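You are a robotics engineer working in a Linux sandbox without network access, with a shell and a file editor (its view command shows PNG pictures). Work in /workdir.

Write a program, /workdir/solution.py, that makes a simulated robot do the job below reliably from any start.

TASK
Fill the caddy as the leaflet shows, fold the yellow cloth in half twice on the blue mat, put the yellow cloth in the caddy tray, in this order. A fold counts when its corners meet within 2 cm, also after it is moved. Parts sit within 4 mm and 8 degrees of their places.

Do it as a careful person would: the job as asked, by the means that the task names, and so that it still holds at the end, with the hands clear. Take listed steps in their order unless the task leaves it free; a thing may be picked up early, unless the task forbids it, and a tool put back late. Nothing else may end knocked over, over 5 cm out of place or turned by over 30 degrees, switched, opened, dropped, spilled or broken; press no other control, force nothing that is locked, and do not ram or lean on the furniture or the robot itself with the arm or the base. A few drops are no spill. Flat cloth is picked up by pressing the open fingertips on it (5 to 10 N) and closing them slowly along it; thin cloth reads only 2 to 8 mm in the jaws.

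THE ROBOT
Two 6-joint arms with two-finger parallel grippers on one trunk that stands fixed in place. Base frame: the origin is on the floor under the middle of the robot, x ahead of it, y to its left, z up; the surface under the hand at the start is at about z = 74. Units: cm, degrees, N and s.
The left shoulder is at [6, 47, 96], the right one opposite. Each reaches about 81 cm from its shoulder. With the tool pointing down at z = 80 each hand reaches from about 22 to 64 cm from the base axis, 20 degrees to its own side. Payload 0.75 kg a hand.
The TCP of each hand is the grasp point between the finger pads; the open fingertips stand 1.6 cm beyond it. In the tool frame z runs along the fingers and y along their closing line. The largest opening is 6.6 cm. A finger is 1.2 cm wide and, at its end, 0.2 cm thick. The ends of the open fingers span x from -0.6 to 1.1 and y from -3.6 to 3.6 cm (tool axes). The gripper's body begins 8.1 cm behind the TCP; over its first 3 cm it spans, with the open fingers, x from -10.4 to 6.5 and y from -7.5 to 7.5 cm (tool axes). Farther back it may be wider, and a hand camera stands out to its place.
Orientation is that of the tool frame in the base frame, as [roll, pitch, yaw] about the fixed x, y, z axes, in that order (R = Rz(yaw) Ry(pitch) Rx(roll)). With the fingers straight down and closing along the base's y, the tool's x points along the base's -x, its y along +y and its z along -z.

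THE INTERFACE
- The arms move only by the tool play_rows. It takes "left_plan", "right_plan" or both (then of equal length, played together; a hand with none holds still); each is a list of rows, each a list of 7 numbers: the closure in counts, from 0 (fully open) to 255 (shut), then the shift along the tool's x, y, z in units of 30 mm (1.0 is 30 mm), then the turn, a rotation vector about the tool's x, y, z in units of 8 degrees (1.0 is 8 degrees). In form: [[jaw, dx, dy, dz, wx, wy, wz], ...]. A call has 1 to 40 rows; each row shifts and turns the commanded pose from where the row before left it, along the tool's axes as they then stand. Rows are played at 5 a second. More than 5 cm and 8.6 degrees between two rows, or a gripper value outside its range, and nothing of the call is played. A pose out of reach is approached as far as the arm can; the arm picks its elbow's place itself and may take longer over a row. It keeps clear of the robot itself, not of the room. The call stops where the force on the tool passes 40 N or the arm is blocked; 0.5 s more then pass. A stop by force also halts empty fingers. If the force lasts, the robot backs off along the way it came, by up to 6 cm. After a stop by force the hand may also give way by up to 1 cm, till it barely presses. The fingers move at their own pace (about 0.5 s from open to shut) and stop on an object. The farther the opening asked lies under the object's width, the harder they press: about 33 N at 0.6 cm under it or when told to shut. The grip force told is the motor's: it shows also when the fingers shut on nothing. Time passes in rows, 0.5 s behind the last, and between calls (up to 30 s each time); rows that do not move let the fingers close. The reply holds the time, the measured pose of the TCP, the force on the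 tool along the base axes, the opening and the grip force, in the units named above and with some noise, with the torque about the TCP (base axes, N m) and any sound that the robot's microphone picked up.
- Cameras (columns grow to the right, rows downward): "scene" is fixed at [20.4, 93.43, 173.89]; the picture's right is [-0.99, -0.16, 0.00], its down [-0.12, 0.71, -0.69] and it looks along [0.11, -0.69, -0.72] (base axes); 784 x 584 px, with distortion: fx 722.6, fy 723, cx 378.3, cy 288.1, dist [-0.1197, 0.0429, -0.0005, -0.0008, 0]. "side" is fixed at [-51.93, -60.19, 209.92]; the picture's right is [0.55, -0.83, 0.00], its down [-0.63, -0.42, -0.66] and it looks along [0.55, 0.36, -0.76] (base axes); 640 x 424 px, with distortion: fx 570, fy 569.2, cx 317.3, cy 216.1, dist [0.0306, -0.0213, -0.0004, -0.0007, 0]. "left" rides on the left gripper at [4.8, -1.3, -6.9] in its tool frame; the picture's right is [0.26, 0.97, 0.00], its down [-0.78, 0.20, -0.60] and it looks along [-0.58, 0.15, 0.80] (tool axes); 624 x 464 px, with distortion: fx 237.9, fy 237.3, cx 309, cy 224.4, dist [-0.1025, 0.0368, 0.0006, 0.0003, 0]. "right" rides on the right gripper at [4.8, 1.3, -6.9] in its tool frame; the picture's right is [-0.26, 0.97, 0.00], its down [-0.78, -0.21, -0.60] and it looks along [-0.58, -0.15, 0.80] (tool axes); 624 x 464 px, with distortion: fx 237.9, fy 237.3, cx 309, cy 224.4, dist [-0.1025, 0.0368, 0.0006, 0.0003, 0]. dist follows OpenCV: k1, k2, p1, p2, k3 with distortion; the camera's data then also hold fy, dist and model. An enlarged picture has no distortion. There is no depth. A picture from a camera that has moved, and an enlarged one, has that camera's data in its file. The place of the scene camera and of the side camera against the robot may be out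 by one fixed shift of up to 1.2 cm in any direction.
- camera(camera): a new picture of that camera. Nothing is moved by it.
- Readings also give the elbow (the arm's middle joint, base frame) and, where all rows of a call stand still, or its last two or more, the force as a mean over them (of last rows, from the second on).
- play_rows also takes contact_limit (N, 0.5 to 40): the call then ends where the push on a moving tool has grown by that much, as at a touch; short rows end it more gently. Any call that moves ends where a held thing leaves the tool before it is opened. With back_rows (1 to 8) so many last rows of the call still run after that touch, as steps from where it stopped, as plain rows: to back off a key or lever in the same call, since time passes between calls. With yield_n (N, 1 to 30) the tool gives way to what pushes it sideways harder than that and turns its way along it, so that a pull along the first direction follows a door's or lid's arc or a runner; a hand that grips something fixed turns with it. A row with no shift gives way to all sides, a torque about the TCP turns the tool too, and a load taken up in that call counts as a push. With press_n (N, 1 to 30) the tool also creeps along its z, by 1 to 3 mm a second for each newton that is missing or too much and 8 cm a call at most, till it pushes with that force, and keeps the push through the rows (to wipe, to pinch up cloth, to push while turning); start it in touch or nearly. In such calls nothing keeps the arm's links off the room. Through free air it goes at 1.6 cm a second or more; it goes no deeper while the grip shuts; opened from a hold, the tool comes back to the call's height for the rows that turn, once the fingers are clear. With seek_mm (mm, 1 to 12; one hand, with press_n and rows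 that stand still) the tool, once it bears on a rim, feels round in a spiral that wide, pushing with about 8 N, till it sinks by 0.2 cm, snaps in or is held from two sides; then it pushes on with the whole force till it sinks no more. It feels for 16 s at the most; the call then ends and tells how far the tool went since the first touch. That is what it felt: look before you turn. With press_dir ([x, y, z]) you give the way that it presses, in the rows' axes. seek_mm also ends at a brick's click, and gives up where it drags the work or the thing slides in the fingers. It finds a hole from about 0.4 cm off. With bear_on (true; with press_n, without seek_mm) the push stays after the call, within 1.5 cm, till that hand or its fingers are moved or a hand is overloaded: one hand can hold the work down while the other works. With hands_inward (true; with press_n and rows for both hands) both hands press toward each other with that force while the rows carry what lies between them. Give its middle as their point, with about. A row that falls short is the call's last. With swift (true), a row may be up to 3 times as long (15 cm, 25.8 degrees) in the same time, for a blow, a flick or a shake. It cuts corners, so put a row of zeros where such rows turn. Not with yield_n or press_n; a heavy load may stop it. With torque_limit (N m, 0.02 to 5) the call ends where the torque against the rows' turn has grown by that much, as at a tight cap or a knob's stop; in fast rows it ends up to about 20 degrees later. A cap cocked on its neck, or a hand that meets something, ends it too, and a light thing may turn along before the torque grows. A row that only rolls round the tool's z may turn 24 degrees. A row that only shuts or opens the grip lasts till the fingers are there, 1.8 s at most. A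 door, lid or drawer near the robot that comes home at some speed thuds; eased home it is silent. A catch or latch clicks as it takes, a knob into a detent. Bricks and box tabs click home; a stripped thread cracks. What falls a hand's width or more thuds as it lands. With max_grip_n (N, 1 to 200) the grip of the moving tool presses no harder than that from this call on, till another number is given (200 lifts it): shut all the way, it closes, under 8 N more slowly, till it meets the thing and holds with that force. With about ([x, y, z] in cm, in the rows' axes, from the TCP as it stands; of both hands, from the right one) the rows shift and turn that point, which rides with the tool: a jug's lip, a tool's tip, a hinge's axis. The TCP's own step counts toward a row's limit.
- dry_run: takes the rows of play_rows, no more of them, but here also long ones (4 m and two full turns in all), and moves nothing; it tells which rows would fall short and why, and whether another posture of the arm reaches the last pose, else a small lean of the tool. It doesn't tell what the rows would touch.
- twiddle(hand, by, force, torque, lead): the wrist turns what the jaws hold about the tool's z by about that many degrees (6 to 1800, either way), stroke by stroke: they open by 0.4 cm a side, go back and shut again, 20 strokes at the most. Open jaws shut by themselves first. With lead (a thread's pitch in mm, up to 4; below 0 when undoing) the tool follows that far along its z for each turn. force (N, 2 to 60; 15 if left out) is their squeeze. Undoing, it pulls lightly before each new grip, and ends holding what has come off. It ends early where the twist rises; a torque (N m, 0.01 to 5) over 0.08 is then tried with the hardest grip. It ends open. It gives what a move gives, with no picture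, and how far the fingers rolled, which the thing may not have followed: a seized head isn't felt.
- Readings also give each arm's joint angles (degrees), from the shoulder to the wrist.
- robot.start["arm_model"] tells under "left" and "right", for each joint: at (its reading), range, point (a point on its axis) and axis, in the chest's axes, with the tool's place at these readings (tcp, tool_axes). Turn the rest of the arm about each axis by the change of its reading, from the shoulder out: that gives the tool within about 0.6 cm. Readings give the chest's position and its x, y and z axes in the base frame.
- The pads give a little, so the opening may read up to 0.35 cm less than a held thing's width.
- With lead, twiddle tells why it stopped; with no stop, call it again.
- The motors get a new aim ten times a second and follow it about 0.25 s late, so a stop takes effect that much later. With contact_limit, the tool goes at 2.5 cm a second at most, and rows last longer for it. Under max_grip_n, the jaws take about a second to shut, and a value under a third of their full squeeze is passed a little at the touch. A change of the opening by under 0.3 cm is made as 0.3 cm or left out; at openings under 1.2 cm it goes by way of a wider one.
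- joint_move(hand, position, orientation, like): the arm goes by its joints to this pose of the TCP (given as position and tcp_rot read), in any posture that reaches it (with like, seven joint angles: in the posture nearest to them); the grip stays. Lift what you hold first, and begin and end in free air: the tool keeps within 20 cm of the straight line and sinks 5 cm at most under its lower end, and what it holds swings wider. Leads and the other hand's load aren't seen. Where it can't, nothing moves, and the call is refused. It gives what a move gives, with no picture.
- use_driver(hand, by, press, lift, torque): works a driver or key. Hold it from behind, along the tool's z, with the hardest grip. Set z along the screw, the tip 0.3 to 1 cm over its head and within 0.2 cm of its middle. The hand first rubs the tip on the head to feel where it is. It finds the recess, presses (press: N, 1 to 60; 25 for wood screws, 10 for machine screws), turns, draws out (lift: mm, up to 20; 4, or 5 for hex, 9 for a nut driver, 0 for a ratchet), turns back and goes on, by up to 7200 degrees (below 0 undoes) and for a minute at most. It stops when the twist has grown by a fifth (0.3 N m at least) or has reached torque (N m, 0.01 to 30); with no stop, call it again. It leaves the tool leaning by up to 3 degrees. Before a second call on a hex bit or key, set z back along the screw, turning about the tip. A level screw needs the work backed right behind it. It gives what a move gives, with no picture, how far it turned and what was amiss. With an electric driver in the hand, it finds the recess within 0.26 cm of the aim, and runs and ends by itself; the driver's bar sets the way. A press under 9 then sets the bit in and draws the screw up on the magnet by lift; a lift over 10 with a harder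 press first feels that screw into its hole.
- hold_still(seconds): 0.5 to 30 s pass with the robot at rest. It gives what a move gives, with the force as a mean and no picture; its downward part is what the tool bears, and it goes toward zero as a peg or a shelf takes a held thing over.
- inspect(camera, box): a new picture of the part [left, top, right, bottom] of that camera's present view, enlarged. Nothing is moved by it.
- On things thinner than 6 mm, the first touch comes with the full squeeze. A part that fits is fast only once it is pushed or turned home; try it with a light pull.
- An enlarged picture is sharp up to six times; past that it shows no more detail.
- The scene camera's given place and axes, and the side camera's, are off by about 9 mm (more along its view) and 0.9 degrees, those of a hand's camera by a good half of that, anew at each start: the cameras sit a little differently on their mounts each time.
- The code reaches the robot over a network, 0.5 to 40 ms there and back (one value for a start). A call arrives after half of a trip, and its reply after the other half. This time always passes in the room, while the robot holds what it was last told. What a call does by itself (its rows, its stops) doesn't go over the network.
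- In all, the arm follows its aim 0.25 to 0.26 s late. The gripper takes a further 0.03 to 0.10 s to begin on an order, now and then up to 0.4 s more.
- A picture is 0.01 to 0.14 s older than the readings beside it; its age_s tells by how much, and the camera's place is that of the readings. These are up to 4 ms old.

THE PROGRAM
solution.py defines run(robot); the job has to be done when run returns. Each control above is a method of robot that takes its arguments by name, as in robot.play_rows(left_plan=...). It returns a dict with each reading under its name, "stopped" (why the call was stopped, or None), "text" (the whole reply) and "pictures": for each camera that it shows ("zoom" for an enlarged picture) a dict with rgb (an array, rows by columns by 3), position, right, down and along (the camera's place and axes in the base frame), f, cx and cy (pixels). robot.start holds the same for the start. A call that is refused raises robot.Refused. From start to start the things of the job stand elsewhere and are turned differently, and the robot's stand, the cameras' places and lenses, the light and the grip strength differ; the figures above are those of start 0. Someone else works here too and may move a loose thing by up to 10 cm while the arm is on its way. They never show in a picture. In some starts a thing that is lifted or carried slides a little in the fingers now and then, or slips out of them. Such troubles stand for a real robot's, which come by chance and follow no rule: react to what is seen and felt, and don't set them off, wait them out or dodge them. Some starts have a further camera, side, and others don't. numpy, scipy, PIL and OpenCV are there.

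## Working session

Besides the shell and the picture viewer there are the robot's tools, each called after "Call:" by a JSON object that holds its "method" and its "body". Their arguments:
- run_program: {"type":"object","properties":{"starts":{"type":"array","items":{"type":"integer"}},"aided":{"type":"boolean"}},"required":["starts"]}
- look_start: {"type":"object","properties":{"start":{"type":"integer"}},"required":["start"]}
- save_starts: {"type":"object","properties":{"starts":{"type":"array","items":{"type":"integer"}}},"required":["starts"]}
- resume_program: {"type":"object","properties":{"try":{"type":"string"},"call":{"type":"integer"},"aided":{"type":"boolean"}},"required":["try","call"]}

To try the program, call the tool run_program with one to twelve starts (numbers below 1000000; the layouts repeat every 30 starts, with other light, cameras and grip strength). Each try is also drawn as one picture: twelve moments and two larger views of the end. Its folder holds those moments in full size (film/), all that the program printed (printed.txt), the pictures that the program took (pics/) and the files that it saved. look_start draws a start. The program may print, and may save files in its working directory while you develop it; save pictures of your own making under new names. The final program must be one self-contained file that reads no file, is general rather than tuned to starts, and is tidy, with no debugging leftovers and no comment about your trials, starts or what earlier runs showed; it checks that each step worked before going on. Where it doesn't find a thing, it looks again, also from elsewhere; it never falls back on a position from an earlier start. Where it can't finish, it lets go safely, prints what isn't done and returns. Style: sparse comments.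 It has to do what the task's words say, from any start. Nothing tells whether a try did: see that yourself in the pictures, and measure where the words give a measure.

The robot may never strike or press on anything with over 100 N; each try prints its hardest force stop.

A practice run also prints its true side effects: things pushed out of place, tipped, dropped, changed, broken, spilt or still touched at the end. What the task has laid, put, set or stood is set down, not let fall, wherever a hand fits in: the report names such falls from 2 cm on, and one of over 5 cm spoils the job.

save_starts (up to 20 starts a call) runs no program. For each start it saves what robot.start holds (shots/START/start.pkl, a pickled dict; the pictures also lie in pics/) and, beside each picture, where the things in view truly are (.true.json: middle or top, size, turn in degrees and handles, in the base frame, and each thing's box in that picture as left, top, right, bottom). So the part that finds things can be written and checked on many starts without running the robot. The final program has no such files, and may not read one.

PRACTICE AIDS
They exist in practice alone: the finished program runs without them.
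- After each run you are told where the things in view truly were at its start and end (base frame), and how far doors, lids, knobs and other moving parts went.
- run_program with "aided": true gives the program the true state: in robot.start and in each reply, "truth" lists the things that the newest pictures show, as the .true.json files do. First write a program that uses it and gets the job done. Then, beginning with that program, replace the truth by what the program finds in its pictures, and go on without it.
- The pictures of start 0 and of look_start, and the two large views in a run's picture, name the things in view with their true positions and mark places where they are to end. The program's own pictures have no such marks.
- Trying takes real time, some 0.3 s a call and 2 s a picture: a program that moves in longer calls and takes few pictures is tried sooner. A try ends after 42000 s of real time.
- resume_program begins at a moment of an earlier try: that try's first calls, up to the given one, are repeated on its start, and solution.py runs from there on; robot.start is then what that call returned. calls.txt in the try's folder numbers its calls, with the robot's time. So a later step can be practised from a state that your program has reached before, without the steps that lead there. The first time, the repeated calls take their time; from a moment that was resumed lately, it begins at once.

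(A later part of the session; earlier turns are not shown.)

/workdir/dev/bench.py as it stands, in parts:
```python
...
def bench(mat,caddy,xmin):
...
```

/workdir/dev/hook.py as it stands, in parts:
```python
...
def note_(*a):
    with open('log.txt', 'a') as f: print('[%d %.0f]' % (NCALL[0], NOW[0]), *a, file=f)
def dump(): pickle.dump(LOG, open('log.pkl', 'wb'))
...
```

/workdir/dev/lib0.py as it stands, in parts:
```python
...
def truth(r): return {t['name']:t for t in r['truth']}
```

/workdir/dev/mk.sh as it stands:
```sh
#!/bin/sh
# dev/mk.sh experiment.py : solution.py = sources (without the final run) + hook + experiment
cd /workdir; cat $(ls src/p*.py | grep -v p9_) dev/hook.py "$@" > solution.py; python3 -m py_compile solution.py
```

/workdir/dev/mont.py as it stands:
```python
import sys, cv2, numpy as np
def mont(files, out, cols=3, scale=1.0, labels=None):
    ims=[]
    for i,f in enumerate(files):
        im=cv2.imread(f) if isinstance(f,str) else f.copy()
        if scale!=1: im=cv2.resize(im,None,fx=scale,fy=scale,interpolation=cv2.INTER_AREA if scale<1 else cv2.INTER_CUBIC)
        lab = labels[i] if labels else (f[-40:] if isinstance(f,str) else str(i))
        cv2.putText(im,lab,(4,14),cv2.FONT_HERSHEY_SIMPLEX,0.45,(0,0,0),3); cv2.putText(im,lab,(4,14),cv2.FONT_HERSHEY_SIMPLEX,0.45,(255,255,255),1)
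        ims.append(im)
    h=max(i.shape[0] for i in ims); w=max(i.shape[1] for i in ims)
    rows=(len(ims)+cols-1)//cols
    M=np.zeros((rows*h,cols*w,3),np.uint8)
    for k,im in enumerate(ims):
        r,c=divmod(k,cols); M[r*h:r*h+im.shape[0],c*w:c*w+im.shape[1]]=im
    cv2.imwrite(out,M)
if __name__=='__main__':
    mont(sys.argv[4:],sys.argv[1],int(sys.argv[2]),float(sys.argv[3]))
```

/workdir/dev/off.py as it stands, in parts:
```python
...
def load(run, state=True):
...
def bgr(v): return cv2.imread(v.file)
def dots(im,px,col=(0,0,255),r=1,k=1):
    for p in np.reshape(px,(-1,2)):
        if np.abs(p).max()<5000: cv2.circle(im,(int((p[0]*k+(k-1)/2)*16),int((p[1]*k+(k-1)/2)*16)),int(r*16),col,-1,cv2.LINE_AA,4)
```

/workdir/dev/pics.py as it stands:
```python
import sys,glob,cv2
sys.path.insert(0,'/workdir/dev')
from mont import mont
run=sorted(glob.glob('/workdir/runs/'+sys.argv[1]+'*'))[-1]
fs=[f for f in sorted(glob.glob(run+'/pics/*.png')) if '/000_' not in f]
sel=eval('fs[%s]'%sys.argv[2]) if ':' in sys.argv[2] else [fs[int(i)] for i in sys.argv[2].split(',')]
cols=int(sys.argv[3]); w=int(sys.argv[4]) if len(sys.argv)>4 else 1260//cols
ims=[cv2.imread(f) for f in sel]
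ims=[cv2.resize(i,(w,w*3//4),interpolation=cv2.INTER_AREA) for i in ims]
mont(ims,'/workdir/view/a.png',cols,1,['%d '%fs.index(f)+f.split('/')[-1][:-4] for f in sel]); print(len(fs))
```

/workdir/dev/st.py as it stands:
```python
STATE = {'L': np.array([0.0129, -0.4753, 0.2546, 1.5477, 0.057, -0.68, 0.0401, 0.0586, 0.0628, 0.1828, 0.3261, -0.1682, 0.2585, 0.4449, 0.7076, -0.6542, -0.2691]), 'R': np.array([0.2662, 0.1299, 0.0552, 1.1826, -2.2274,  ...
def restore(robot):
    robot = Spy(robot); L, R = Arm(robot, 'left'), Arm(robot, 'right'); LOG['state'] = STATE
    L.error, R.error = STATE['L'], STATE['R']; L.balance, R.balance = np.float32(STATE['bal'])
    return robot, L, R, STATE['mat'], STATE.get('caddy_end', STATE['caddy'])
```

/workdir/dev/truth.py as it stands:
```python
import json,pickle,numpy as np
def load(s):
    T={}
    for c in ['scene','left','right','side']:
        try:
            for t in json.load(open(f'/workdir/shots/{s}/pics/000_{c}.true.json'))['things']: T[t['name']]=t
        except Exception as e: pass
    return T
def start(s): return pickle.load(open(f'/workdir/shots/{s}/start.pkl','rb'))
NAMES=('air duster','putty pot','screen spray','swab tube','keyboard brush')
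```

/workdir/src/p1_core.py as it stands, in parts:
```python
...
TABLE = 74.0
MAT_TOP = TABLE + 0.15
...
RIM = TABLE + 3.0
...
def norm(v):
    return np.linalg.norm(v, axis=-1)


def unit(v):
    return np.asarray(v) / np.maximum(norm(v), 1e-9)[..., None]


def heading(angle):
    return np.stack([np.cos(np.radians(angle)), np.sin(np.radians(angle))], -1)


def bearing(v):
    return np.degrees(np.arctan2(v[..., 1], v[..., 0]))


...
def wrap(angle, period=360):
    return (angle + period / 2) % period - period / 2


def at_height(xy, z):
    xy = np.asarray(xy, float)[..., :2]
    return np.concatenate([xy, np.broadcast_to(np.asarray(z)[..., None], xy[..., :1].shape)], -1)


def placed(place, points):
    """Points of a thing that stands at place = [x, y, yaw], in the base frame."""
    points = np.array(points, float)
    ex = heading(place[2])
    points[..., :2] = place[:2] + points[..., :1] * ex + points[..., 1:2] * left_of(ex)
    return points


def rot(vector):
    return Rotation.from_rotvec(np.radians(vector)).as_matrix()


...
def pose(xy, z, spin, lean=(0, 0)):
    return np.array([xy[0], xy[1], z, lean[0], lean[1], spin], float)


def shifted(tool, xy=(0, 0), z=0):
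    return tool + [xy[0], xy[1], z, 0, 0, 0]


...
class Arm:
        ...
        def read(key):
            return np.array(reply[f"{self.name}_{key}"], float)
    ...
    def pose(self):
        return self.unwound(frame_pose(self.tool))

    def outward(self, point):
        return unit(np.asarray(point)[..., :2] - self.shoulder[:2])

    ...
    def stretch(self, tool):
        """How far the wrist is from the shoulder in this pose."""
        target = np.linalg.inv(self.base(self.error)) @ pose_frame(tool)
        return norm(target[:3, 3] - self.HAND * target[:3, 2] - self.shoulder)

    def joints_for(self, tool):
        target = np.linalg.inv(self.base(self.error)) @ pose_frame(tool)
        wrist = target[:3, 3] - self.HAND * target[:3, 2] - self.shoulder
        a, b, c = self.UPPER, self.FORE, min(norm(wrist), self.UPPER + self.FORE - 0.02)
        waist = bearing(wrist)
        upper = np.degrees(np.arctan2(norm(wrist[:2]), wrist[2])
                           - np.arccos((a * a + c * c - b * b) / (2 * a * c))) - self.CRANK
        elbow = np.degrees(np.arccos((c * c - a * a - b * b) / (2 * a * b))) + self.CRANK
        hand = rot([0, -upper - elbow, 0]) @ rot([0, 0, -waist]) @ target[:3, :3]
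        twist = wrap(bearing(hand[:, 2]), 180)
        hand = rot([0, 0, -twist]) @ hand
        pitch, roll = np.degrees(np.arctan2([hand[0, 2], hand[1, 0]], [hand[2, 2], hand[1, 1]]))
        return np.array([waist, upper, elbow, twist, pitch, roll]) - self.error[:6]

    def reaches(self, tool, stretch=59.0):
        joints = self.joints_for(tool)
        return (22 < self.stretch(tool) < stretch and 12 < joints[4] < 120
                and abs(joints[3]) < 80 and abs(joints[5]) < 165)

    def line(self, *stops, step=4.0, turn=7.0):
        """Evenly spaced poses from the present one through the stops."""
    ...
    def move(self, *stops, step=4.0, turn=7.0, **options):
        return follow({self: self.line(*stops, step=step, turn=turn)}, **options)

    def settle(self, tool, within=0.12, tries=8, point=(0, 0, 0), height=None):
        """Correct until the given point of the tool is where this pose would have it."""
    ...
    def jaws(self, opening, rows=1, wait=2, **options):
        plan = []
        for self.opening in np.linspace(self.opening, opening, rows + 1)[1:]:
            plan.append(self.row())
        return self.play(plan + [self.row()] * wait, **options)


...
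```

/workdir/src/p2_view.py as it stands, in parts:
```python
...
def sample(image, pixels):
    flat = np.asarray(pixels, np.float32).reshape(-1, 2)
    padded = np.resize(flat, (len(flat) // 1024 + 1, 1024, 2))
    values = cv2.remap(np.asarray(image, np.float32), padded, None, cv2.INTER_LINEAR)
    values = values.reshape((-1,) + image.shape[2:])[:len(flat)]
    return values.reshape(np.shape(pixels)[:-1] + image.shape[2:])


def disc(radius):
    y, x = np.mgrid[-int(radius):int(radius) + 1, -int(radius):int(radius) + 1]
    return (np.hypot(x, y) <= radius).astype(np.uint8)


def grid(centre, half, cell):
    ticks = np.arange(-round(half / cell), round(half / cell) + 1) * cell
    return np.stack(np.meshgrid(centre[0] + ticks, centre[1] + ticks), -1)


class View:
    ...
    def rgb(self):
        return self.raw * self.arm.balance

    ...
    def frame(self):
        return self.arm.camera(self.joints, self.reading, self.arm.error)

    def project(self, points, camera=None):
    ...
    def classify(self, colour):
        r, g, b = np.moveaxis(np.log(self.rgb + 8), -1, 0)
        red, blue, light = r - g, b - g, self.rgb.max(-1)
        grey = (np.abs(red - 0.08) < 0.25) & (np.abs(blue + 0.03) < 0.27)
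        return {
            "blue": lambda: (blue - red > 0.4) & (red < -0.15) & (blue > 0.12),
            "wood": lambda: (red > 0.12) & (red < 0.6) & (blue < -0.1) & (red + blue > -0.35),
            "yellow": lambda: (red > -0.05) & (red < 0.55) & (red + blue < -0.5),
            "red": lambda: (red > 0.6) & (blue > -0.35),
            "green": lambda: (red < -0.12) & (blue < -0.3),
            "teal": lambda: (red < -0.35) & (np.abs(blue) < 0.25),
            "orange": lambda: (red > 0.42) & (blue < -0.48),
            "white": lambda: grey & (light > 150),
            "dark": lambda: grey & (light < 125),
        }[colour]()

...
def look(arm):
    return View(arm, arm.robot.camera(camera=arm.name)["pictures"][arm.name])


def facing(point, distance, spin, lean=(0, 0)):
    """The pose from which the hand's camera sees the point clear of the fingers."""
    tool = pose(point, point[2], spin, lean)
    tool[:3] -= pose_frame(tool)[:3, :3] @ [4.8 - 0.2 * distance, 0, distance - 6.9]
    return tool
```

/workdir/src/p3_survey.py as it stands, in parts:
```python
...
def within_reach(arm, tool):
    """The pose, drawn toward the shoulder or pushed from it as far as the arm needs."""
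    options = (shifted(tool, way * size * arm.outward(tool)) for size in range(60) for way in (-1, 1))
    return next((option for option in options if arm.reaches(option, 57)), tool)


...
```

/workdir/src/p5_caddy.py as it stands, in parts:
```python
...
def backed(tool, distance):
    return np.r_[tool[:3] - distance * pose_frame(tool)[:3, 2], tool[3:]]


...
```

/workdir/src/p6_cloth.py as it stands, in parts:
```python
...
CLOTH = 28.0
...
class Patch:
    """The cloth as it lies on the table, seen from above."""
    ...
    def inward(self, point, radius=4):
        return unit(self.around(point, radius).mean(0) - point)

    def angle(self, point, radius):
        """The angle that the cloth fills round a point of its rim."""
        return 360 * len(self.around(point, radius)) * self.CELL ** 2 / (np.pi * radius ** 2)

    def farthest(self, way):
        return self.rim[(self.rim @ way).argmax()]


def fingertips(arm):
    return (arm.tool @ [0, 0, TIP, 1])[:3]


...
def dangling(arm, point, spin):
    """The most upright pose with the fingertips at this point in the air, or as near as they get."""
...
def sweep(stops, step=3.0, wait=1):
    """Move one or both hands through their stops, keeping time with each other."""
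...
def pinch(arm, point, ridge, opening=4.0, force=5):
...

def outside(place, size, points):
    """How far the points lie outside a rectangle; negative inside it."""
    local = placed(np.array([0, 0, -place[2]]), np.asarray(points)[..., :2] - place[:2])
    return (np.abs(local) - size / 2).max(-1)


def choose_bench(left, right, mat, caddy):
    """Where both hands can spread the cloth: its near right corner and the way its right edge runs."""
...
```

```bash
cd /workdir && python3 - <<'EOF'
import re
p='src/p1_core.py'; s=open(p).read()
s=s.replace("twist = wrap(bearing(hand[:, 2]), 180)","twist = bearing(hand[:, 2])")
open(p,'w').write(s)
p='src/p6_cloth.py'; s=open(p).read()
s=s.replace('''def outside(place''','''def lowest_tip(views, grip):
    """The lowest point of the cloth that hangs from the grip, or None."""
    plane = grid(grip, 15, 0.3).reshape(-1, 2)
    masks = [np.float32(cv2.dilate(np.uint8(view.mask("yellow")), disc(1.5))) for view in views]
    for z in np.arange(max(grip[2] - 1.5 * CLOTH, RIM + 2), grip[2] - 0.5 * CLOTH, 0.3):
        spots = at_height(plane, z)
        for view, mask in zip(views, masks):
            spots = spots[sample(mask, view.project(spots)) > 0.5] if len(spots) else spots
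        if len(spots) > 2:
            return np.median(spots, 0)
    return None


def outside(place''')
open(p,'w').write(s)
EOF
cat > dev/cl.py <<'EOF'
class Dev:
    def __init__(s, robot, L, R, mat, caddy):
        s.robot, s.L, s.R, s.mat, s.caddy = robot, L, R, mat, caddy
        s.bench = choose_bench(L, R, mat, caddy); s.yaw = s.bench[2]; note_('bench', s.bench)
    def at(s, x, y, z=0): return placed(s.bench, [x, y, MAT_TOP + z])
    def shot(s, tag, cam='scene'): shot(s.robot, tag, cam)
    def peer(s, arm, point, distance, spin=0):
        ahead = arm.outward(point)
        stances = [facing(at_height(point, TABLE), distance, bearing(ahead) + spin, tilt * ahead) for tilt in range(10, 61, 5)]
        arm.opening = arm.OPEN
        arm.move(next((t for t in stances if arm.reaches(t, 58)), within_reach(arm, stances[0])), wait=1)
        return look(arm)
    def release(s, *arms):
        for a in arms: a.opening = 3.0
        sweep({a: [a.pose, a.pose, a.pose, shifted(a.pose, z=10)] for a in arms}, wait=0)
    def go(s, span, *stops, **k):
        sweep({s.L: [dangling(s.L, s.at(x, 1 + span, z), s.yaw - 60) for x, z in stops],
               s.R: [dangling(s.R, s.at(x, 1, z), s.yaw + 60) for x, z in stops]}, **k)
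        note_('at', fingertips(s.L), fingertips(s.R), s.L.gap, s.R.gap)
    def take_edge(s):
        L = s.L; tried = []
        for n in range(4):
            P = Patch([s.peer(L, s.mat[:2] + [3, 0], 38)], s.mat[:2])
            rim = P.rim[::2]
            odd = np.array([abs(P.angle(p, 2.5) - 90) + abs(P.angle(p, 6) - 90) for p in rim])
            cost = [min(odd[np.abs(norm(rim - p) - 7.5) < .5].min(initial=300), 300) + 2 * abs(P.angle(p, 3) - 170) + sum(500 * (norm(p - q) < 5) for q in tried) for p in rim]
            E = rim[np.argmin(cost)]; tried.append(E); inw = P.inward(E, 3)
            note_('area', P.area, 'E', E, TRUTH['yellow cloth']['own_corners'])
            t = pinch(L, E + 0.8 * inw, bearing(inw))
            if 0.06 < L.gap < 0.27 or n == 3: return t
            s.release(L)
    def level(s, point, way, back=0):
        return backed(pose(point, point[2], way, 90 * heading(way)), back)
    def find_tip(s, near, ways, back):
        views = []
        for way in ways:
            s.R.move(s.level(near, s.way + way, back), wait=1); views.append(look(s.R))
        tip = lowest_tip(views, fingertips(s.L))
        note_('tip', tip, min(TRUTH['yellow cloth']['own_corners'], key=lambda c: c[2]), 'grip', fingertips(s.L), s.R.joints)
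        return tip
    def hand_over(s):
        L, R = s.L, s.R; H = s.at(10, 12, 46); s.way = bearing(R.outward(H)) + 35
        R.opening = R.OPEN
        sweep({L: [dangling(L, fingertips(L) + [0, 0, 25], L.pose[5]), dangling(L, H, bearing(L.outward(H)))],
               R: [pose((40, -22), 100, s.way, 45 * heading(s.way)), s.level(at_height(H, 93), s.way - 15, 22)]}, 4)
        tip = s.find_tip(at_height(H, 93), (-15, 15), 22)
        s.length = norm(tip - fingertips(L)); s.shot('hung')
        turn = wrap(s.way + 180 - bearing(tip - fingertips(L))); turn -= np.clip(turn, -40, 40)
        note_('length', s.length, 'turn', turn)
        goal = fingertips(L) + [0, 0, 91 - tip[2]]
        L.move(dangling(L, goal, L.pose[5] + turn), wait=2)
        near = goal + rot([0, 0, turn]) @ (tip - H)
        tip = s.find_tip(at_height(near, 92.5), (15, -15), 11)
        grasp = tip + 1.3 * unit(fingertips(L) - tip)
        R.move(s.level(grasp, s.way, 7), wait=1); look(R)
        R.move(s.level(grasp, s.way, 0), step=2, wait=1); R.settle(s.level(grasp, s.way, 0), 0.4, 2, height=0.3); look(R)
        R.jaws(0, rows=4); look(R); note_('caught', R.gap, R.pose[:3] - grasp); s.shot('caught')
        s.length = norm(fingertips(L) - R.pose[:3])
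    def second_corner(s):
        L, R = s.L, s.R; span = s.length - 1
        s.go(span, (29, 28), step=4, wait=1); s.shot('hung AP')
        s.go(span, (20, 21), (4, 5), (1, 3), step=3); s.shot('laid AP')
        s.release(L)
        P = Patch([s.peer(L, s.at(20, 15), 30)], s.mat[:2])
        B = P.farthest(heading(s.yaw)); inw = P.inward(B); note_('B', B, inw, P.angle(B, 2.5), P.angle(B, 5), norm(B - fingertips(R)[:2]))
        pinch(L, B + 1.5 * inw, bearing(inw))
    def spread(s):
        L, R = s.L, s.R
        span = min(norm(fingertips(L) - fingertips(R)), 26); note_('span', span)
        sweep({a: [dangling(a, fingertips(a) + [0, 0, 16], a.pose[5])] for a in (L, R)}, 4, wait=0)
        s.go(span, (20, 30), (31, 29), step=4, wait=1); s.shot('hung AB')
        s.go(span, (25, 25), (4, 4), (1, 2), step=3); s.shot('laid AB')
        s.release(L, R); R.move(pose((32, -20), 98, 40))
        P = Patch([s.peer(L, s.at(14, 14), 40)], s.mat[:2]); note_('area', P.area); s.shot('end')
EOF
cat > dev/x5.py <<'EOF'
def run(robot):
    d = Dev(*restore(robot))
    try:
        d.take_edge(); d.hand_over(); d.second_corner(); d.spread()
    except Trouble as e: print(e)
    finally: dump(); print('t', NOW[0], round(time.time() - T0))
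EOF
sed -i "s/print('\[%d %.0f\]' % (NCALL\[0\], NOW\[0\])/print('[%d %.0f %.0f]' % (NCALL[0], NOW[0], time.time() - T0)/" dev/hook.py
dev/mk.sh dev/st.py dev/cl.py dev/x5.py
cat > dev/t1.py <<'EOF'
from off import *
D=load('013_start0'); L,R=D['arms']['left'],D['arms']['right']
for s in (0,4,20,28,29,11):
    t=TR.load(s); c=np.r_[t['caddy']['centre'][:2],t['caddy']['yaw']]; m=np.r_[t['blue mat']['top'][:2],c[2]]
    b=choose_bench(L,R,m,c); H=placed(b,[10,12,120]); way=bearing(R.outward(H))+35
    print(s,H,way,dangling(L,H,-45),dangling(L,H+[0,0,8],-45), 'duster',placed(c,[-8.6,10.4]))
    for w,back in((-15,22),(15,22),(-15,11),(15,11),(0,0)):
        p=backed(pose(H,93,way+w,90*heading(way+w)),back); print('  ',R.joints_for(p).round(),R.stretch(p).round(),backed(p,20)[:2])
EOF
cd dev; python3 t1.py
```

```text
0 [ 44.25  12.79 120.  ] 92.38767078826683 [ 43.62  13.35 121.36  23.85 -21.33 -45.  ] [ 43.4   13.56 129.11  34.29 -30.66 -45.  ] duster [ 61.24 -11.14]
   [  33.   30.  121.  130.   72. -164.] 35.0 [ 35.08 -28.2 ]
   [  21.   57.   62.   91.   89. -125.] 55.0 [ 56.81 -27.29]
   [  43.   39.  100.  137.   59. -159.] 43.0 [ 37.49 -17.46]
   [  32.   61.   54.   95.   79. -121.] 56.0 [ 53.52 -16.8 ]
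   [  45.   60.   56.  111.   54. -129.] 56.0 [45.09 -7.19]
4 [ 34.35  31.79 120.  ] 105.20727364926309 [ 34.3   31.81 121.6    1.76  -0.95 -45.  ] [ 33.83  32.07 129.48  19.39 -10.4  -45.  ] duster [59.8  13.56]
   [  52.   43.   90.  130.   57. -153.] 47.0 [ 34.51 -10.21]
   [  40.   80.   14.   90.   82. -100.] 65.0 [55.49 -4.51]
   [  59.   59.   57.  125.   42. -139.] 56.0 [34.47  0.79]
   [  50.   80.   14.   90.   73. -100.] 68.0 [49.95  5.  ]
   [  60.   80.   14.   93.   47. -101.] 68.0 [39.6  12.49]
20 [ 40.56  -1.79 120.  ] 87.6040248583075 [ 39.89  -0.85 121.11  26.59 -37.54 -45.  ] [ 39.76  -0.66 128.8   34.68 -48.96 -45.  ] duster [ 63.27 -21.6 ]
   [  13.   20.  147.  119.   85. -174.] 23.0 [ 28.   -41.87]
   [   5.   40.   98.   84.   97. -143.] 44.0 [ 49.72 -42.78]
   [  32.   25.  132.  136.   75. -170.] 30.0 [ 31.29 -31.38]
   [  20.   40.   98.   94.   87. -143.] 44.0 [ 47.32 -32.05]
   [  37.   38.  103.  121.   68. -153.] 42.0 [ 39.72 -21.78]
28 [ 45.62  25.42 120.  ] 96.31911378353384 [ 45.09  25.71 121.48  19.32 -10.52 -45.  ] [ 44.75  25.89 129.26  33.37 -18.18 -45.  ] duster [69.45  0.26]
   [  43.   42.   94.  131.   59. -154.] 46.0 [ 39.28 -16.1 ]
   [  31.   80.   14.   90.   82. -100.] 64.0 [ 60.89 -13.7 ]
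   [  50.   57.   62.  128.   44. -142.] 55.0 [40.94 -5.22]
   [  40.   80.   14.   90.   73. -100.] 67.0 [56.89 -3.46]
   [  51.   80.   14.   93.   47. -101.] 67.0 [47.82  5.54]
29 [ 37.56  19.71 120.  ] 99.68171429634872 [ 37.18  20.03 121.52  13.61 -11.77 -45.  ] [ 36.88  20.29 129.33  25.72 -22.24 -45.  ] duster [56.4   1.02]
   [  42.   32.  115.  131.   69. -162.] 37.0 [ 33.67 -22.11]
   [  30.   62.   51.   91.   87. -119.] 57.0 [ 55.1  -18.46]
   [  51.   43.   92.  136.   56. -156.] 46.0 [ 34.68 -11.16]
   [  41.   69.   37.   93.   77. -112.] 59.0 [50.5  -8.46]
   [  53.   68.   40.  105.   51. -119.] 59.0 [40.92 -0.01]
11 [ 45.22  23.32 120.  ] 95.85165024340358 [ 44.66  23.66 121.46  20.55 -12.4  -45.  ] [ 44.34  23.85 129.23  34.24 -20.67 -45.  ] duster [68.81 -2.64]
   [  41.   39.   99.  131.   61. -156.] 44.0 [ 38.54 -18.14]
   [  30.   80.   14.   89.   83. -100.] 63.0 [ 60.17 -15.93]
   [  49.   53.   71.  130.   47. -147.] 53.0 [40.29 -7.28]
   [  39.   80.   14.   90.   74. -100.] 65.0 [56.25 -5.65]
   [  50.   80.   14.   93.   48. -101.] 65.0 [47.26  3.43]
```

```bash
cd /workdir && python3 - <<'EOF'
p='dev/cl.py'; s=open(p).read()
s=s.replace("H = s.at(10, 12, 46); s.way = bearing(R.outward(H)) + 35","H = at_height(R.shoulder[:2] + 67 * R.outward(s.at(10, 14)), 120); s.way = bearing(R.outward(H)) + 42")
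s=s.replace("(-15, 15), 22","(-14, 14), 22").replace("(15, -15), 11","(14, -14), 11").replace("s.way - 15","s.way - 14")
open(p,'w').write(s)
EOF
dev/mk.sh dev/st.py dev/cl.py dev/x5.py
```

```text
(no output)
```

Call:
{"method": "resume_program", "body": {"try": "013_start0", "call": 158, "aided": true}}

```text
start 0: the program ran to its end; ended at 332 s after 47 calls; force stops 0; side effects: none; picture: runs/015_start0/film.png
truly, at the start (base frame, cm): air duster middle [32.5, -5.3, 79.9], turned -26.0 degrees; putty pot middle [27.5, -19.3, 76.8], turned 145.0 degrees; screen spray middle [33.4, -12.1, 79.3], turned 169.0 degrees; swab tube middle [28.5, -10.8, 78.0], turned -97.0 degrees; keyboard brush middle [26.7, -27.7, 77.8], turned -112.0 degrees; yellow cloth middle [53.8, 16.8, 76.0], its own corners [[41.8, 19.5, 75.6], [45.9, 15.8, 74.3], [55.4, 5.0, 74.3], [58.7, 21.7, 77.6]], 29% lying open; blue mat top [50.5, 17.5, 74.2], turned -100.0 degrees; caddy tray top [46.5, -17.3, 74.4], turned -100.0 degrees; caddy middle [49.5, -17.8, 75.5], turned -100.0 degrees
truly, at the end (base frame, cm): air duster middle [60.3, -11.9, 80.3], turned -81.0 degrees; putty pot middle [59.4, -17.2, 77.2], turned 153.0 degrees; screen spray middle [58.6, -22.1, 79.7], turned -127.0 degrees; swab tube middle [57.8, -26.3, 78.4], turned -74.0 degrees; keyboard brush middle [57.2, -30.1, 78.2], turned -94.0 degrees; yellow cloth middle [43.5, 18.3, 74.5], its own corners [[52.0, -0.6, 74.3], [60.6, 27.1, 74.6], [38.4, 34.1, 77.5], [39.7, 10.6, 74.7]], 84% lying open; blue mat top [50.5, 17.5, 74.2], turned -100.0 degrees; caddy tray top [45.6, -18.2, 74.4], turned -100.0 degrees; caddy middle [48.5, -18.7, 75.5], turned -100.0 degrees
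truly, parts that move: white spares box right front ear turns from 90 (shut) to 0 (open) degrees: -0 at the start, -0 to -0 on the way, -0 at the end; white spares box right side turns from 90 (shut) to 0 (open) degrees: 0 at the start, 0 to 0 on the way, 0 at the end; white spares box inner wall turns from 90 (shut) to 0 (open) degrees: 0 at the start, 0 to 0 on the way, 0 at the end; white spares box wall top turns from 90 (shut) to 0 (open) degrees: -0 at the start, -0 to -0 on the way, -0 at the end; white spares box right back ear turns from 90 (shut) to 0 (open) degrees: 0 at the start, 0 to 0 on the way, 0 at the end; white spares box right lid wing turns from 90 (shut) to 0 (open) degrees: 0 at the start, 0 to 0 on the way, 0 at the end
t 332.2 182
```

```bash
cd /workdir && cut -c1-200 runs/015*/log.txt; python3 dev/pics.py 015 : 4
```

```text
[0 257 1] bench [31.61  3.06 -9.  ]
[2 260 3] area 231.52000000000004 E [49.41 12.46] [[41.8, 19.5, 75.6], [45.9, 15.8, 74.3], [55.4, 5.0, 74.3], [58.7, 21.7, 77.6]]
[4 264 9] pinch at left [  49.81   13.15   75.75   -0.     -0.   -120.02] [ 0.21 -0.04  0.59]
[5 266 14] pressed [ 0.29 -0.13  0.38] [-0.9  0.5  9.9]
[6 269 24] closed [ 0.24 -0.1   0.36] 0.22 32.8 [-3.   2.8  8.8]
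[7 270 28] lifted 2 [-0.37  0.17  0.72] 0.22
[12 280 53] tip [37.79 13.22 91.9 ] [35.6, 16.5, 91.5] grip [ 40.19  10.52 120.54] [  20.    59.5   56.2   86.7   96.4 -121.6]
[13 280 53] SHOT hung True [[38.3, 5.8, 99.4], [39.0, 5.6, 116.0], [42.1, 6.1, 100.2], [35.7, 16.5, 91.5]] 0.13 122.1 {}
[13 280 53] length 28.868447174005485 turn 109.21107932713244
[18 288 72] tip [36.24  1.73 92.2 ] [34.8, 4.1, 91.1] grip [ 40.14  10.43 119.66] [  36.4   33.7  112.1  123.2   71.2 -158.4]
[24 294 86] caught 0.15 [ 0.13  0.05 -0.08]
[25 294 86] SHOT caught True [[40.6, 11.5, 98.5], [43.0, 7.2, 114.7], [41.7, 12.3, 98.8], [36.2, 4.4, 91.0]] 0.13 121.2 {}
[26 298 99] at [ 64.7   25.75 101.97] [ 60.22  -0.5  101.82] 0.19 0.15
[27 298 100] SHOT hung AP True [[64.1, 13.0, 84.7], [65.8, 21.2, 98.7], [66.8, 18.0, 82.2], [59.9, -2.3, 99.5]] 0.17 103.4 {}
[28 302 112] at [37.25 30.55 77.21] [33.13  4.03 77.55] 0.19 0.15
[29 302 112] SHOT laid AP True [[50.7, 17.6, 74.3], [41.3, 27.3, 75.8], [53.3, 21.5, 74.3], [32.5, 1.5, 76.6]] 0.4 79.1 {}
[32 306 123] B [53.21 22.26] [-1.    0.01] 97.54033504307135 95.340177109769 27.11565745702389
[34 309 130] pinch at left [51.71 22.28 75.75  0.   -0.   -0.73] [ 0.09 -0.01  0.44]
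[35 311 135] pressed [ 0.26 -0.04  0.23] [-1.1 -0.3  8.9]
[36 315 145] closed [ 0.19 -0.09  0.23] 0.22 27.7 [ 1.4 -2.2  9.6]
[37 316 148] lifted 2 [-0.44  0.31  1.11] 0.22
[37 316 148] span 26
[39 321 160] at [ 66.11  23.84 103.57] [ 61.71  -0.11 103.29] 0.22 0.15
[40 321 161] SHOT hung AB True [[62.9, -3.6, 79.9], [66.2, 24.7, 77.7], [66.1, 21.7, 104.4], [62.1, -1.6, 102.8]] 0.13 104.7 {}
[41 324 171] at [37.55 29.53 76.38] [33.33  4.76 77.07] 0.25 0.15
[42 324 172] SHOT laid AB True [[53.8, -1.0, 74.3], [60.1, 27.4, 74.6], [37.9, 27.5, 76.6], [33.6, 3.5, 76.9]] 0.81 78.1 {}
[46 332 182] area 648.9600000000002
[47 332 182] SHOT end True [[52.0, -0.6, 74.3], [60.6, 27.1, 74.6], [38.4, 34.1, 77.5], [39.7, 10.6, 74.7]] 0.84 77.5 {}
17
```

View /workdir/view/a.png

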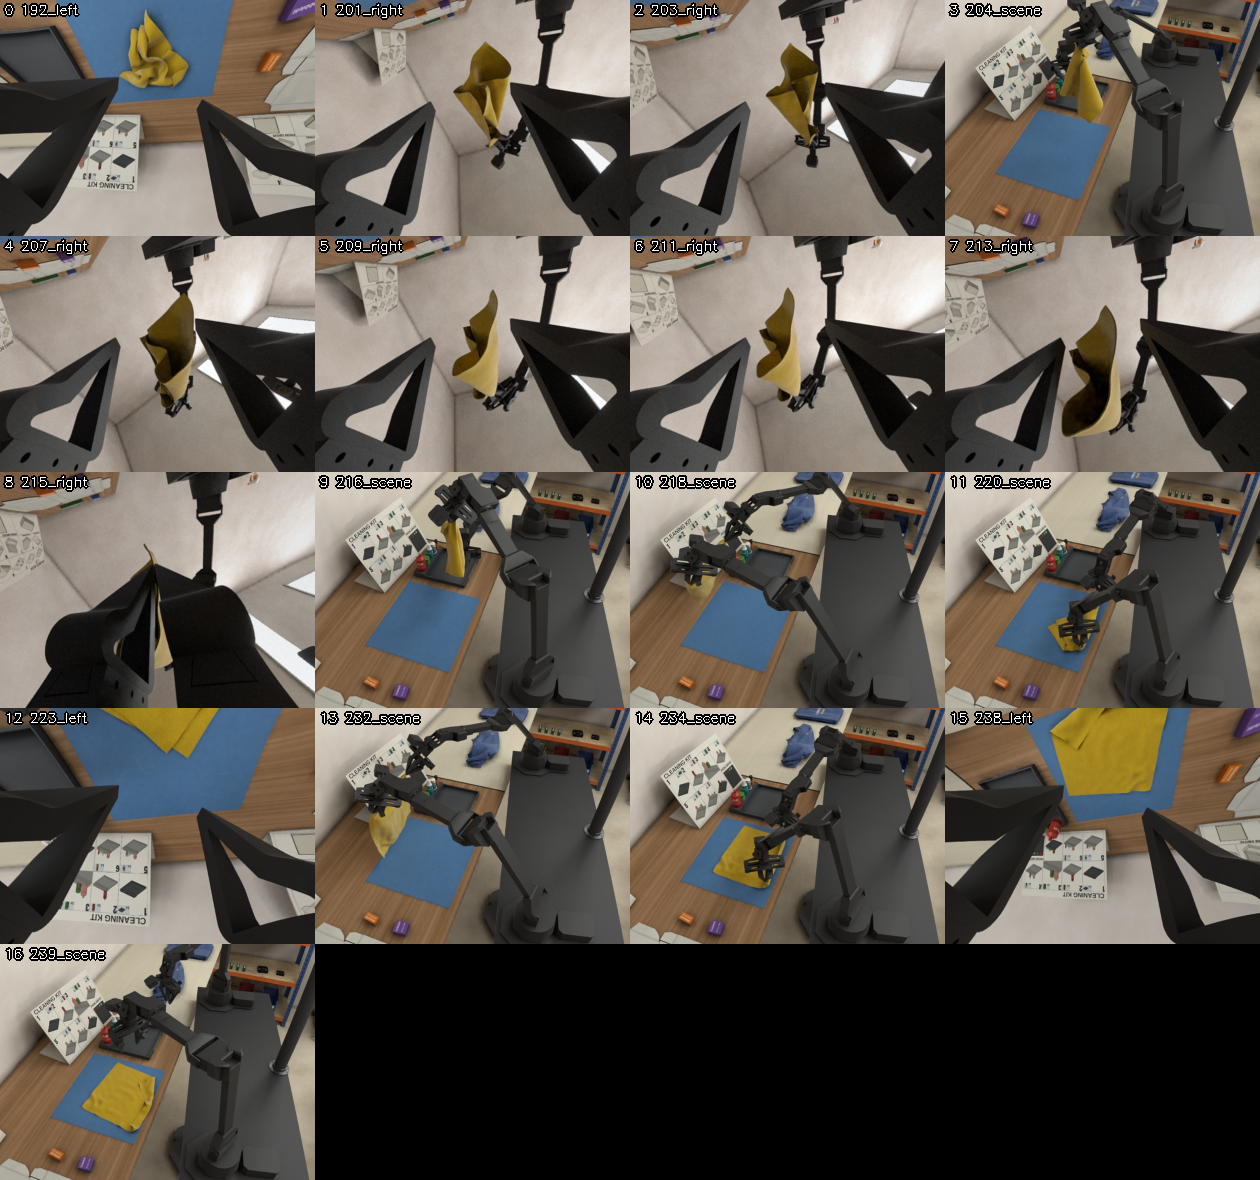

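```bash
cd /workdir
cat > dev/t1.py <<'EOF'
from off import *
D=load('015*'); ims=[]
print(D['state']['mat'])
for i in (1,2,4,5,6,7):
    v=D['view'](i); c=np.array(v.truth['yellow cloth']['own_corners']); c=c[c[:,2].argmin()]; print(i,c,v.frame[:3,3],v.joints)
    c=c+np.r_[D['state']['mat'][:2]-[50.5,17.5],0]
    im=bgr(v); im[v.mask('yellow')]=im[v.mask('yellow')]//2+np.uint8([0,100,0]); dots(im,v.project(c),r=2); ims.append(cv2.resize(im[60:260,240:440],None,fx=2,fy=2))
mont(ims,'/workdir/view/a.png',3,1)
EOF
cd dev; python3 t1.py
```

```text
[ 50.61  18.06 -99.28]
1 [36.5 16.3 91.4] [ 37.53 -18.75  87.81] [  25.3   31.   118.5  114.    77.7 -157.7]
2 [35.6 16.5 91.5] [ 51.71 -16.6   88.11] [  20.    59.5   56.2   86.7   96.4 -121.6]
4 [34.8  3.8 91.1] [ 44.74 -10.26  87.07] [  29.2   53.3   71.5   91.3   88.2 -129.9]
5 [34.8  4.1 91.1] [ 36.1  -11.18  87.93] [  36.4   33.7  112.1  123.2   71.2 -158.4]
6 [34.8  4.  91.1] [ 37.69 -11.96  88.5 ] [  32.4   37.2  102.7  106.    78.7 -147.7]
7 [34.8  4.  91.1] [36.4  -5.16 88.4 ] [  40.6   40.9   94.6  111.2   71.2 -144.8]
```

View /workdir/view/a.png

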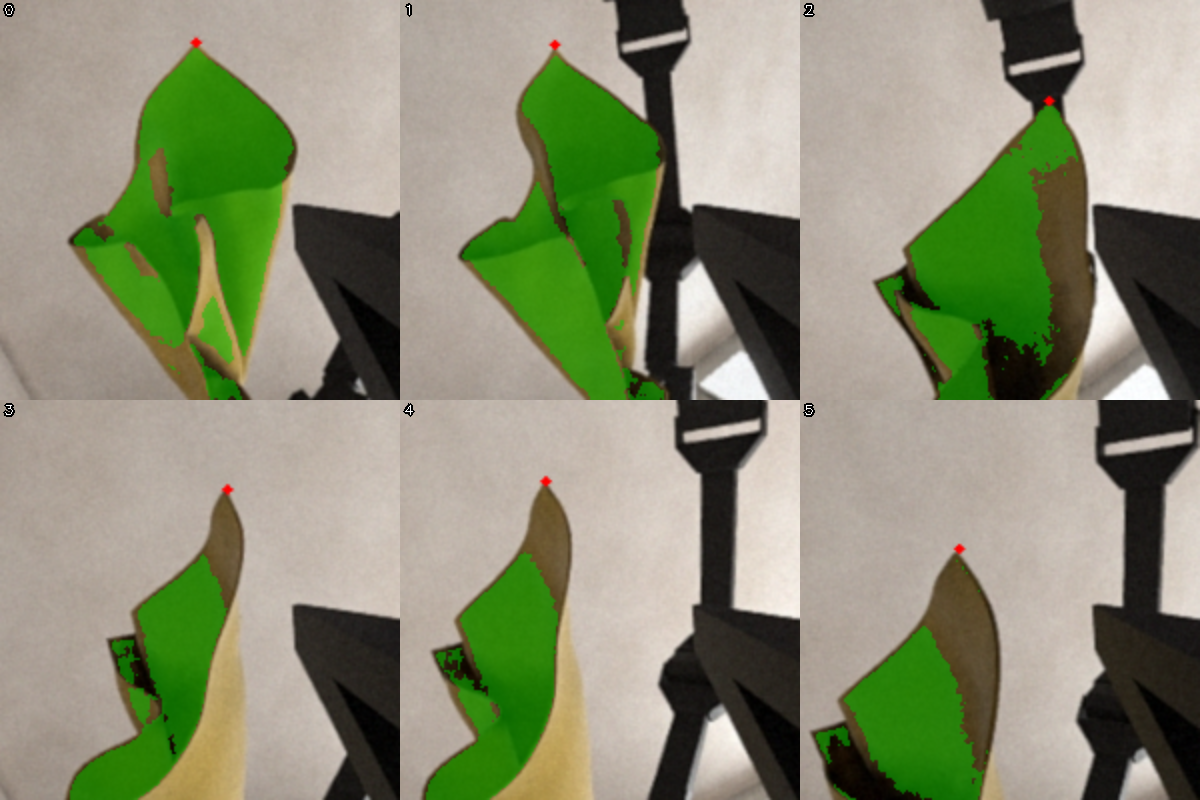

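```bash
cd /workdir && cat > dev/t1.py <<'EOF'
from off import *
def hist(vs):
    H=np.zeros((300,300))
    for v in vs:
        r,g,b=np.moveaxis(np.log(v.rgb+8),-1,0); ok=v.rgb.max(-1)>45
        H+=np.histogram2d((g-b)[ok],(r-g)[ok],300,[[-.3,1.7],[-.2,.8]])[0]
    im=cv2.applyColorMap(np.uint8(np.clip(np.log1p(H)*32,0,255)),cv2.COLORMAP_INFERNO)
    P=lambda r,y:(int((r+.2)*300),int((y+.3)*150))
    cv2.line(im,P(0,.5),P(.55,1.05),(0,255,0)); cv2.line(im,P(0.04,0),P(.64,1.2),(255,255,0)); cv2.line(im,P(-.2,.25),P(.8,.25),(255,255,0))
    return im
D=load('015*'); ims=[hist([D['view'](i) for i in (1,2,4,5,6,7)]),hist([D['view'](i) for i in (0,12,15)])]
for r in ('013_start0','013_start4','013_start5','013_start9','012_start7'):
    D=load(r)
    try: ims+=[hist([D['view'](i) for i in (0,1,2,4,5)]),hist([D['view'](i) for i in (11,12,14,15,17)])]
    except Exception as e: print(r,e)
mont(ims,'/workdir/view/a.png',4,1)
EOF
cd dev; python3 t1.py
```

```text
(no output)
```

View /workdir/view/a.png

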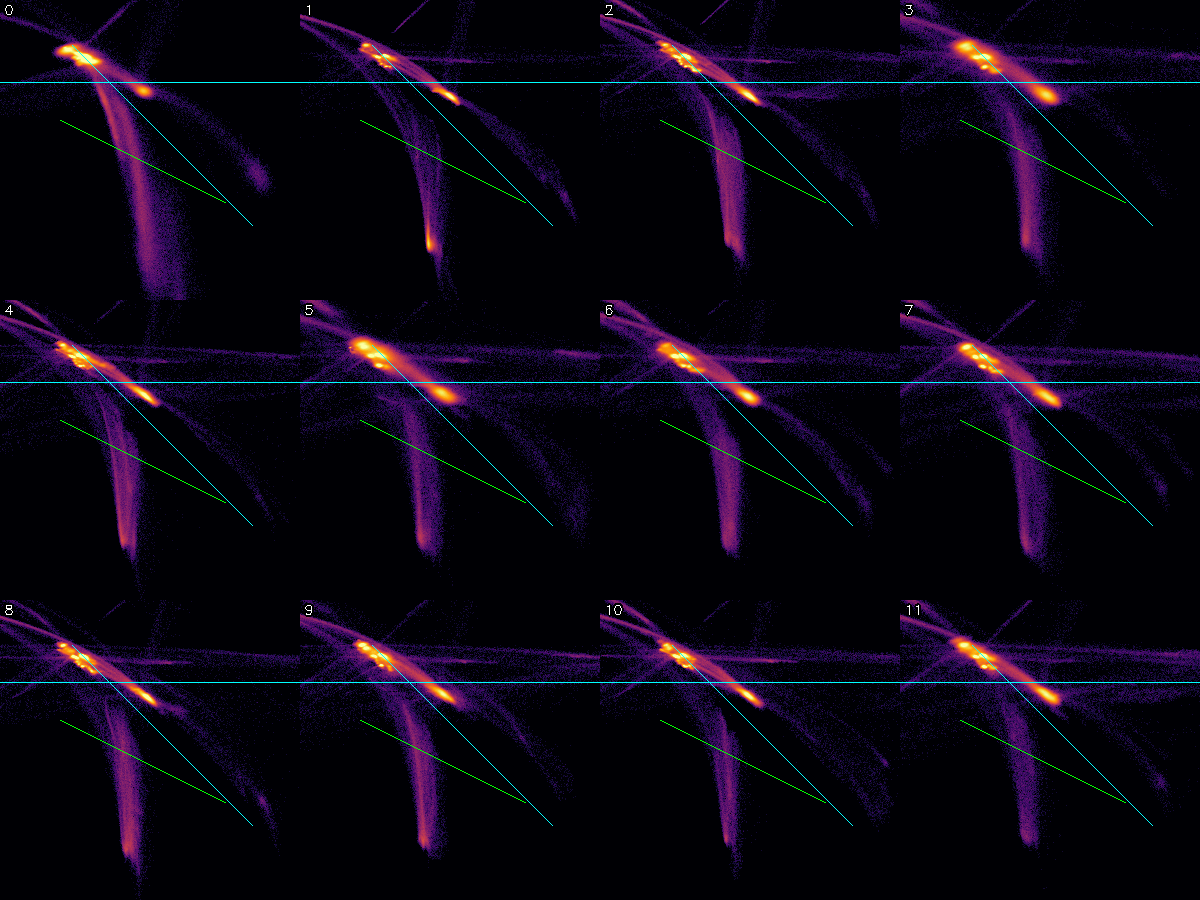

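```bash
cd /workdir && python3 - <<'EOF'
p='src/p2_view.py'; s=open(p).read()
s=s.replace('''(red > 0.12) & (red < 0.6) & (blue < -0.1) & (red + blue > -0.35)''','''(red + 0.45 * blue > 0.08) & (red < 0.6) & (blue < -0.1)''')
s=s.replace('''(red > -0.05) & (red < 0.55) & (red + blue < -0.5)''','''(red + 0.42 * blue < 0.06) & (red > 0) & (red < 0.5) & (blue < -0.24)''')
open(p,'w').write(s)
EOF
cat >> dev/cl.py <<'EOF'
    def spread_away(s):
        L, R = s.L, s.R
        span = min(norm(fingertips(L) - fingertips(R)), 25.5); note_('span', span)
        sweep({a: [dangling(a, at_height(fingertips(a), max(fingertips(a)[2], 90)), a.pose[5])] for a in (L, R)}, 4, wait=0)
        s.go(span, (8, 31), (-4, 30), step=4, wait=1); s.shot('hung AB')
        s.go(span, (2, 26), (22, 7), (26, 5), step=3); s.shot('laid away')
        s.release(L, R)
    def near_corners(s):
        L, R = s.L, s.R
        R.move(dangling(R, s.at(0, -12, 16), s.yaw + 60))
        P = Patch([s.peer(L, s.at(3, 14), 36)], s.mat[:2]); note_('area', P.area)
        C = [P.farthest(heading(s.yaw + a)) for a in (-135, 135)]
        note_('near', C, norm(C[0] - C[1]), [(P.angle(c, 2.5), P.angle(c, 6)) for c in C], TRUTH['yellow cloth']['own_corners'])
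        for a, c in zip((R, L), C):
            inw = P.inward(c); pinch(a, c + 1.5 * inw, bearing(inw))
        return norm(fingertips(L) - fingertips(R))
    def first_fold(s, span):
        L, R = s.L, s.R
        s.go(span, (10, 18), (4, 30), (-4, 29), step=4, wait=2); s.shot('hung')
        s.go(span, (2, 25), (15, 14.5), step=2.5); s.shot('half')
        s.go(span, (12, 12), (3, 4), (1, 1), step=2); s.shot('folded')
        s.release(L, R); R.move(dangling(R, s.at(0, -12, 16), s.yaw + 60))
        s.peer(L, s.at(5, 14), 30); s.shot('released')
EOF
cat > dev/x5.py <<'EOF'
def run(robot):
    d = Dev(*restore(robot))
    try:
        d.spread_away(); d.first_fold(d.near_corners() - 1)
    except Trouble as e: print(e)
    finally: dump(); print('t', NOW[0], round(time.time() - T0))
EOF
dev/mk.sh dev/st.py dev/cl.py dev/x5.py; tail -12 runs/015_start0/calls.txt | cut -c1-120
```

```text
194 314.6 s play_rows
195 315.8 s play_rows
196 317.3 s play_rows
197 320.7 s play_rows
198 320.7 s camera
199 324.5 s play_rows
200 324.5 s camera
201 328.4 s play_rows
202 330.3 s play_rows
203 332.2 s play_rows
204 332.2 s camera
205 332.4 s camera
```

Call:
{"method": "resume_program", "body": {"try": "015_start0", "call": 195, "aided": true}}

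```text
start 0: the program ran to its end; ended at 376 s after 30 calls; force stops 0; side effects: none; picture: runs/016_start0/film.png
truly, at the start (base frame, cm): air duster middle [32.5, -5.3, 79.9], turned -26.0 degrees; putty pot middle [27.5, -19.3, 76.8], turned 145.0 degrees; screen spray middle [33.4, -12.1, 79.3], turned 169.0 degrees; swab tube middle [28.5, -10.8, 78.0], turned -97.0 degrees; keyboard brush middle [26.7, -27.7, 77.8], turned -112.0 degrees; yellow cloth middle [53.8, 16.8, 76.0], its own corners [[41.8, 19.5, 75.6], [45.9, 15.8, 74.3], [55.4, 5.0, 74.3], [58.7, 21.7, 77.6]], 29% lying open; blue mat top [50.5, 17.5, 74.2], turned -100.0 degrees; caddy tray top [46.5, -17.3, 74.4], turned -100.0 degrees; caddy middle [49.5, -17.8, 75.5], turned -100.0 degrees
truly, at the end (base frame, cm): air duster middle [60.3, -11.9, 80.3], turned -81.0 degrees; putty pot middle [59.4, -17.2, 77.2], turned 153.0 degrees; screen spray middle [58.6, -22.1, 79.7], turned -127.0 degrees; swab tube middle [57.8, -26.3, 78.4], turned -74.0 degrees; keyboard brush middle [57.2, -30.1, 78.2], turned -94.0 degrees; yellow cloth middle [36.3, 5.4, 75.6], its own corners [[31.5, 2.6, 75.9], [28.5, 5.4, 75.8], [36.6, 11.9, 74.6], [28.5, 6.0, 74.4]], 18% lying open; blue mat top [50.5, 17.5, 74.2], turned -100.0 degrees; caddy tray top [45.6, -18.2, 74.4], turned -100.0 degrees; caddy middle [48.5, -18.7, 75.5], turned -100.0 degrees; fan carton middle [50.7, 51.4, 75.2], turned -93.0 degrees
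truly, parts that move: white spares box right front ear turns from 90 (shut) to 0 (open) degrees: -0 at the start, -0 to -0 on the way, -0 at the end; white spares box right side turns from 90 (shut) to 0 (open) degrees: 0 at the start, 0 to 0 on the way, 0 at the end; white spares box inner wall turns from 90 (shut) to 0 (open) degrees: 0 at the start, 0 to 0 on the way, 0 at the end; white spares box wall top turns from 90 (shut) to 0 (open) degrees: -0 at the start, -0 to -0 on the way, -0 at the end; white spares box right back ear turns from 90 (shut) to 0 (open) degrees: 0 at the start, 0 to 0 on the way, 0 at the end; white spares box right lid wing turns from 90 (shut) to 0 (open) degrees: 0 at the start, 0 to 0 on the way, 0 at the end
t 376.3 264
```

```bash
cd /workdir && cut -c1-260 runs/016*/log.txt; python3 dev/pics.py 016 : 3
```

```text
[0 316 137] bench [31.61  3.06 -9.  ]
[0 316 137] span 25.5
[2 321 152] at [ 31.48  29.25 104.38] [ 27.6    5.05 104.42] 0.25 0.15
[3 321 153] SHOT hung AB True [[26.4, 2.5, 81.4], [29.0, 31.0, 79.3], [31.9, 27.2, 104.7], [27.9, 3.7, 104.0]] 0.12 105.6 {}
[4 324 162] at [61.23 24.9  78.88] [56.6   0.71 79.3 ] 0.25 0.15
[5 324 163] SHOT laid away True [[37.7, 0.5, 74.4], [39.9, 29.2, 75.0], [61.5, 22.6, 79.3], [56.9, -0.9, 78.9]] 0.71 80.5 {}
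[9 333 172] area 677.2000000000002
[9 333 172] near [array([37.81,  1.06]), array([40.61, 29.86])] 28.93579098625092 [(96.80694906530391, 91.92789512987878), (126.8757741537695, 104.91493848617743)] [[37.8, 0.4, 74.4], [40.1, 29.3, 75.0], [57.2, 30.3, 76.2], [62.1, 2.9, 74.3]]
[11 336 174] pinch at right [38.85  1.89 75.74  4.67  3.76 38.84] [0.02 0.15 0.48]
[12 338 176] pressed [0.25 0.37 0.2 ] [-5.9 -7.6 11.3]
[13 341 183] closed [0.44 0.43 0.21] 0.19 30.1 [-4.5 -5.7  8.9]
[14 342 185] lifted 2 [-0.26 -0.54  0.88] 0.19
[16 346 192] pinch at left [ 41.57  28.71  75.75   0.    -0.   -49.93] [ 0.01 -0.07  0.41]
[17 348 197] pressed [ 0.06 -0.08  0.23] [-2.1  0.4 10.3]
[18 359 223] closed [-0.08 -0.25  0.21] 0.53 4.7 [-2.  -1.6  9.7]
[19 361 226] STOP play_rows stopped in row 3 (left hand): the held thing left the tool; the commanded pose is now the measured one
[19 361 226] lifted 2 [-0.34  0.43  1.67] 0.0
[20 364 235] at [ 32.22  31.02 102.59] [ 27.75   4.64 101.99] 0.0 0.19
[21 364 236] SHOT hung True [[26.5, 2.9, 102.3], [25.3, 4.9, 77.1], [37.5, 11.7, 75.2], [26.4, 3.1, 76.5]] 0.14 103.1 {}
[22 367 243] at [50.63 28.31 88.11] [46.69  2.07 88.89] 0.0 0.19
[23 367 244] SHOT half True [[45.4, 0.2, 89.0], [29.3, 5.5, 75.9], [37.4, 12.0, 74.3], [29.9, 5.8, 74.3]] 0.2 89.8 {}
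[24 370 254] at [36.91 30.36 75.46] [32.94  4.05 75.37] 0.0 0.19
[25 370 255] SHOT folded True [[31.7, 2.4, 76.0], [28.4, 6.2, 76.5], [37.0, 12.2, 74.8], [28.6, 6.5, 74.7]] 0.17 78.3 {}
[30 376 264] SHOT released True [[31.5, 2.6, 75.9], [28.5, 5.4, 75.8], [36.6, 11.9, 74.6], [28.5, 6.0, 74.4]] 0.18 78.4 {}
8
```

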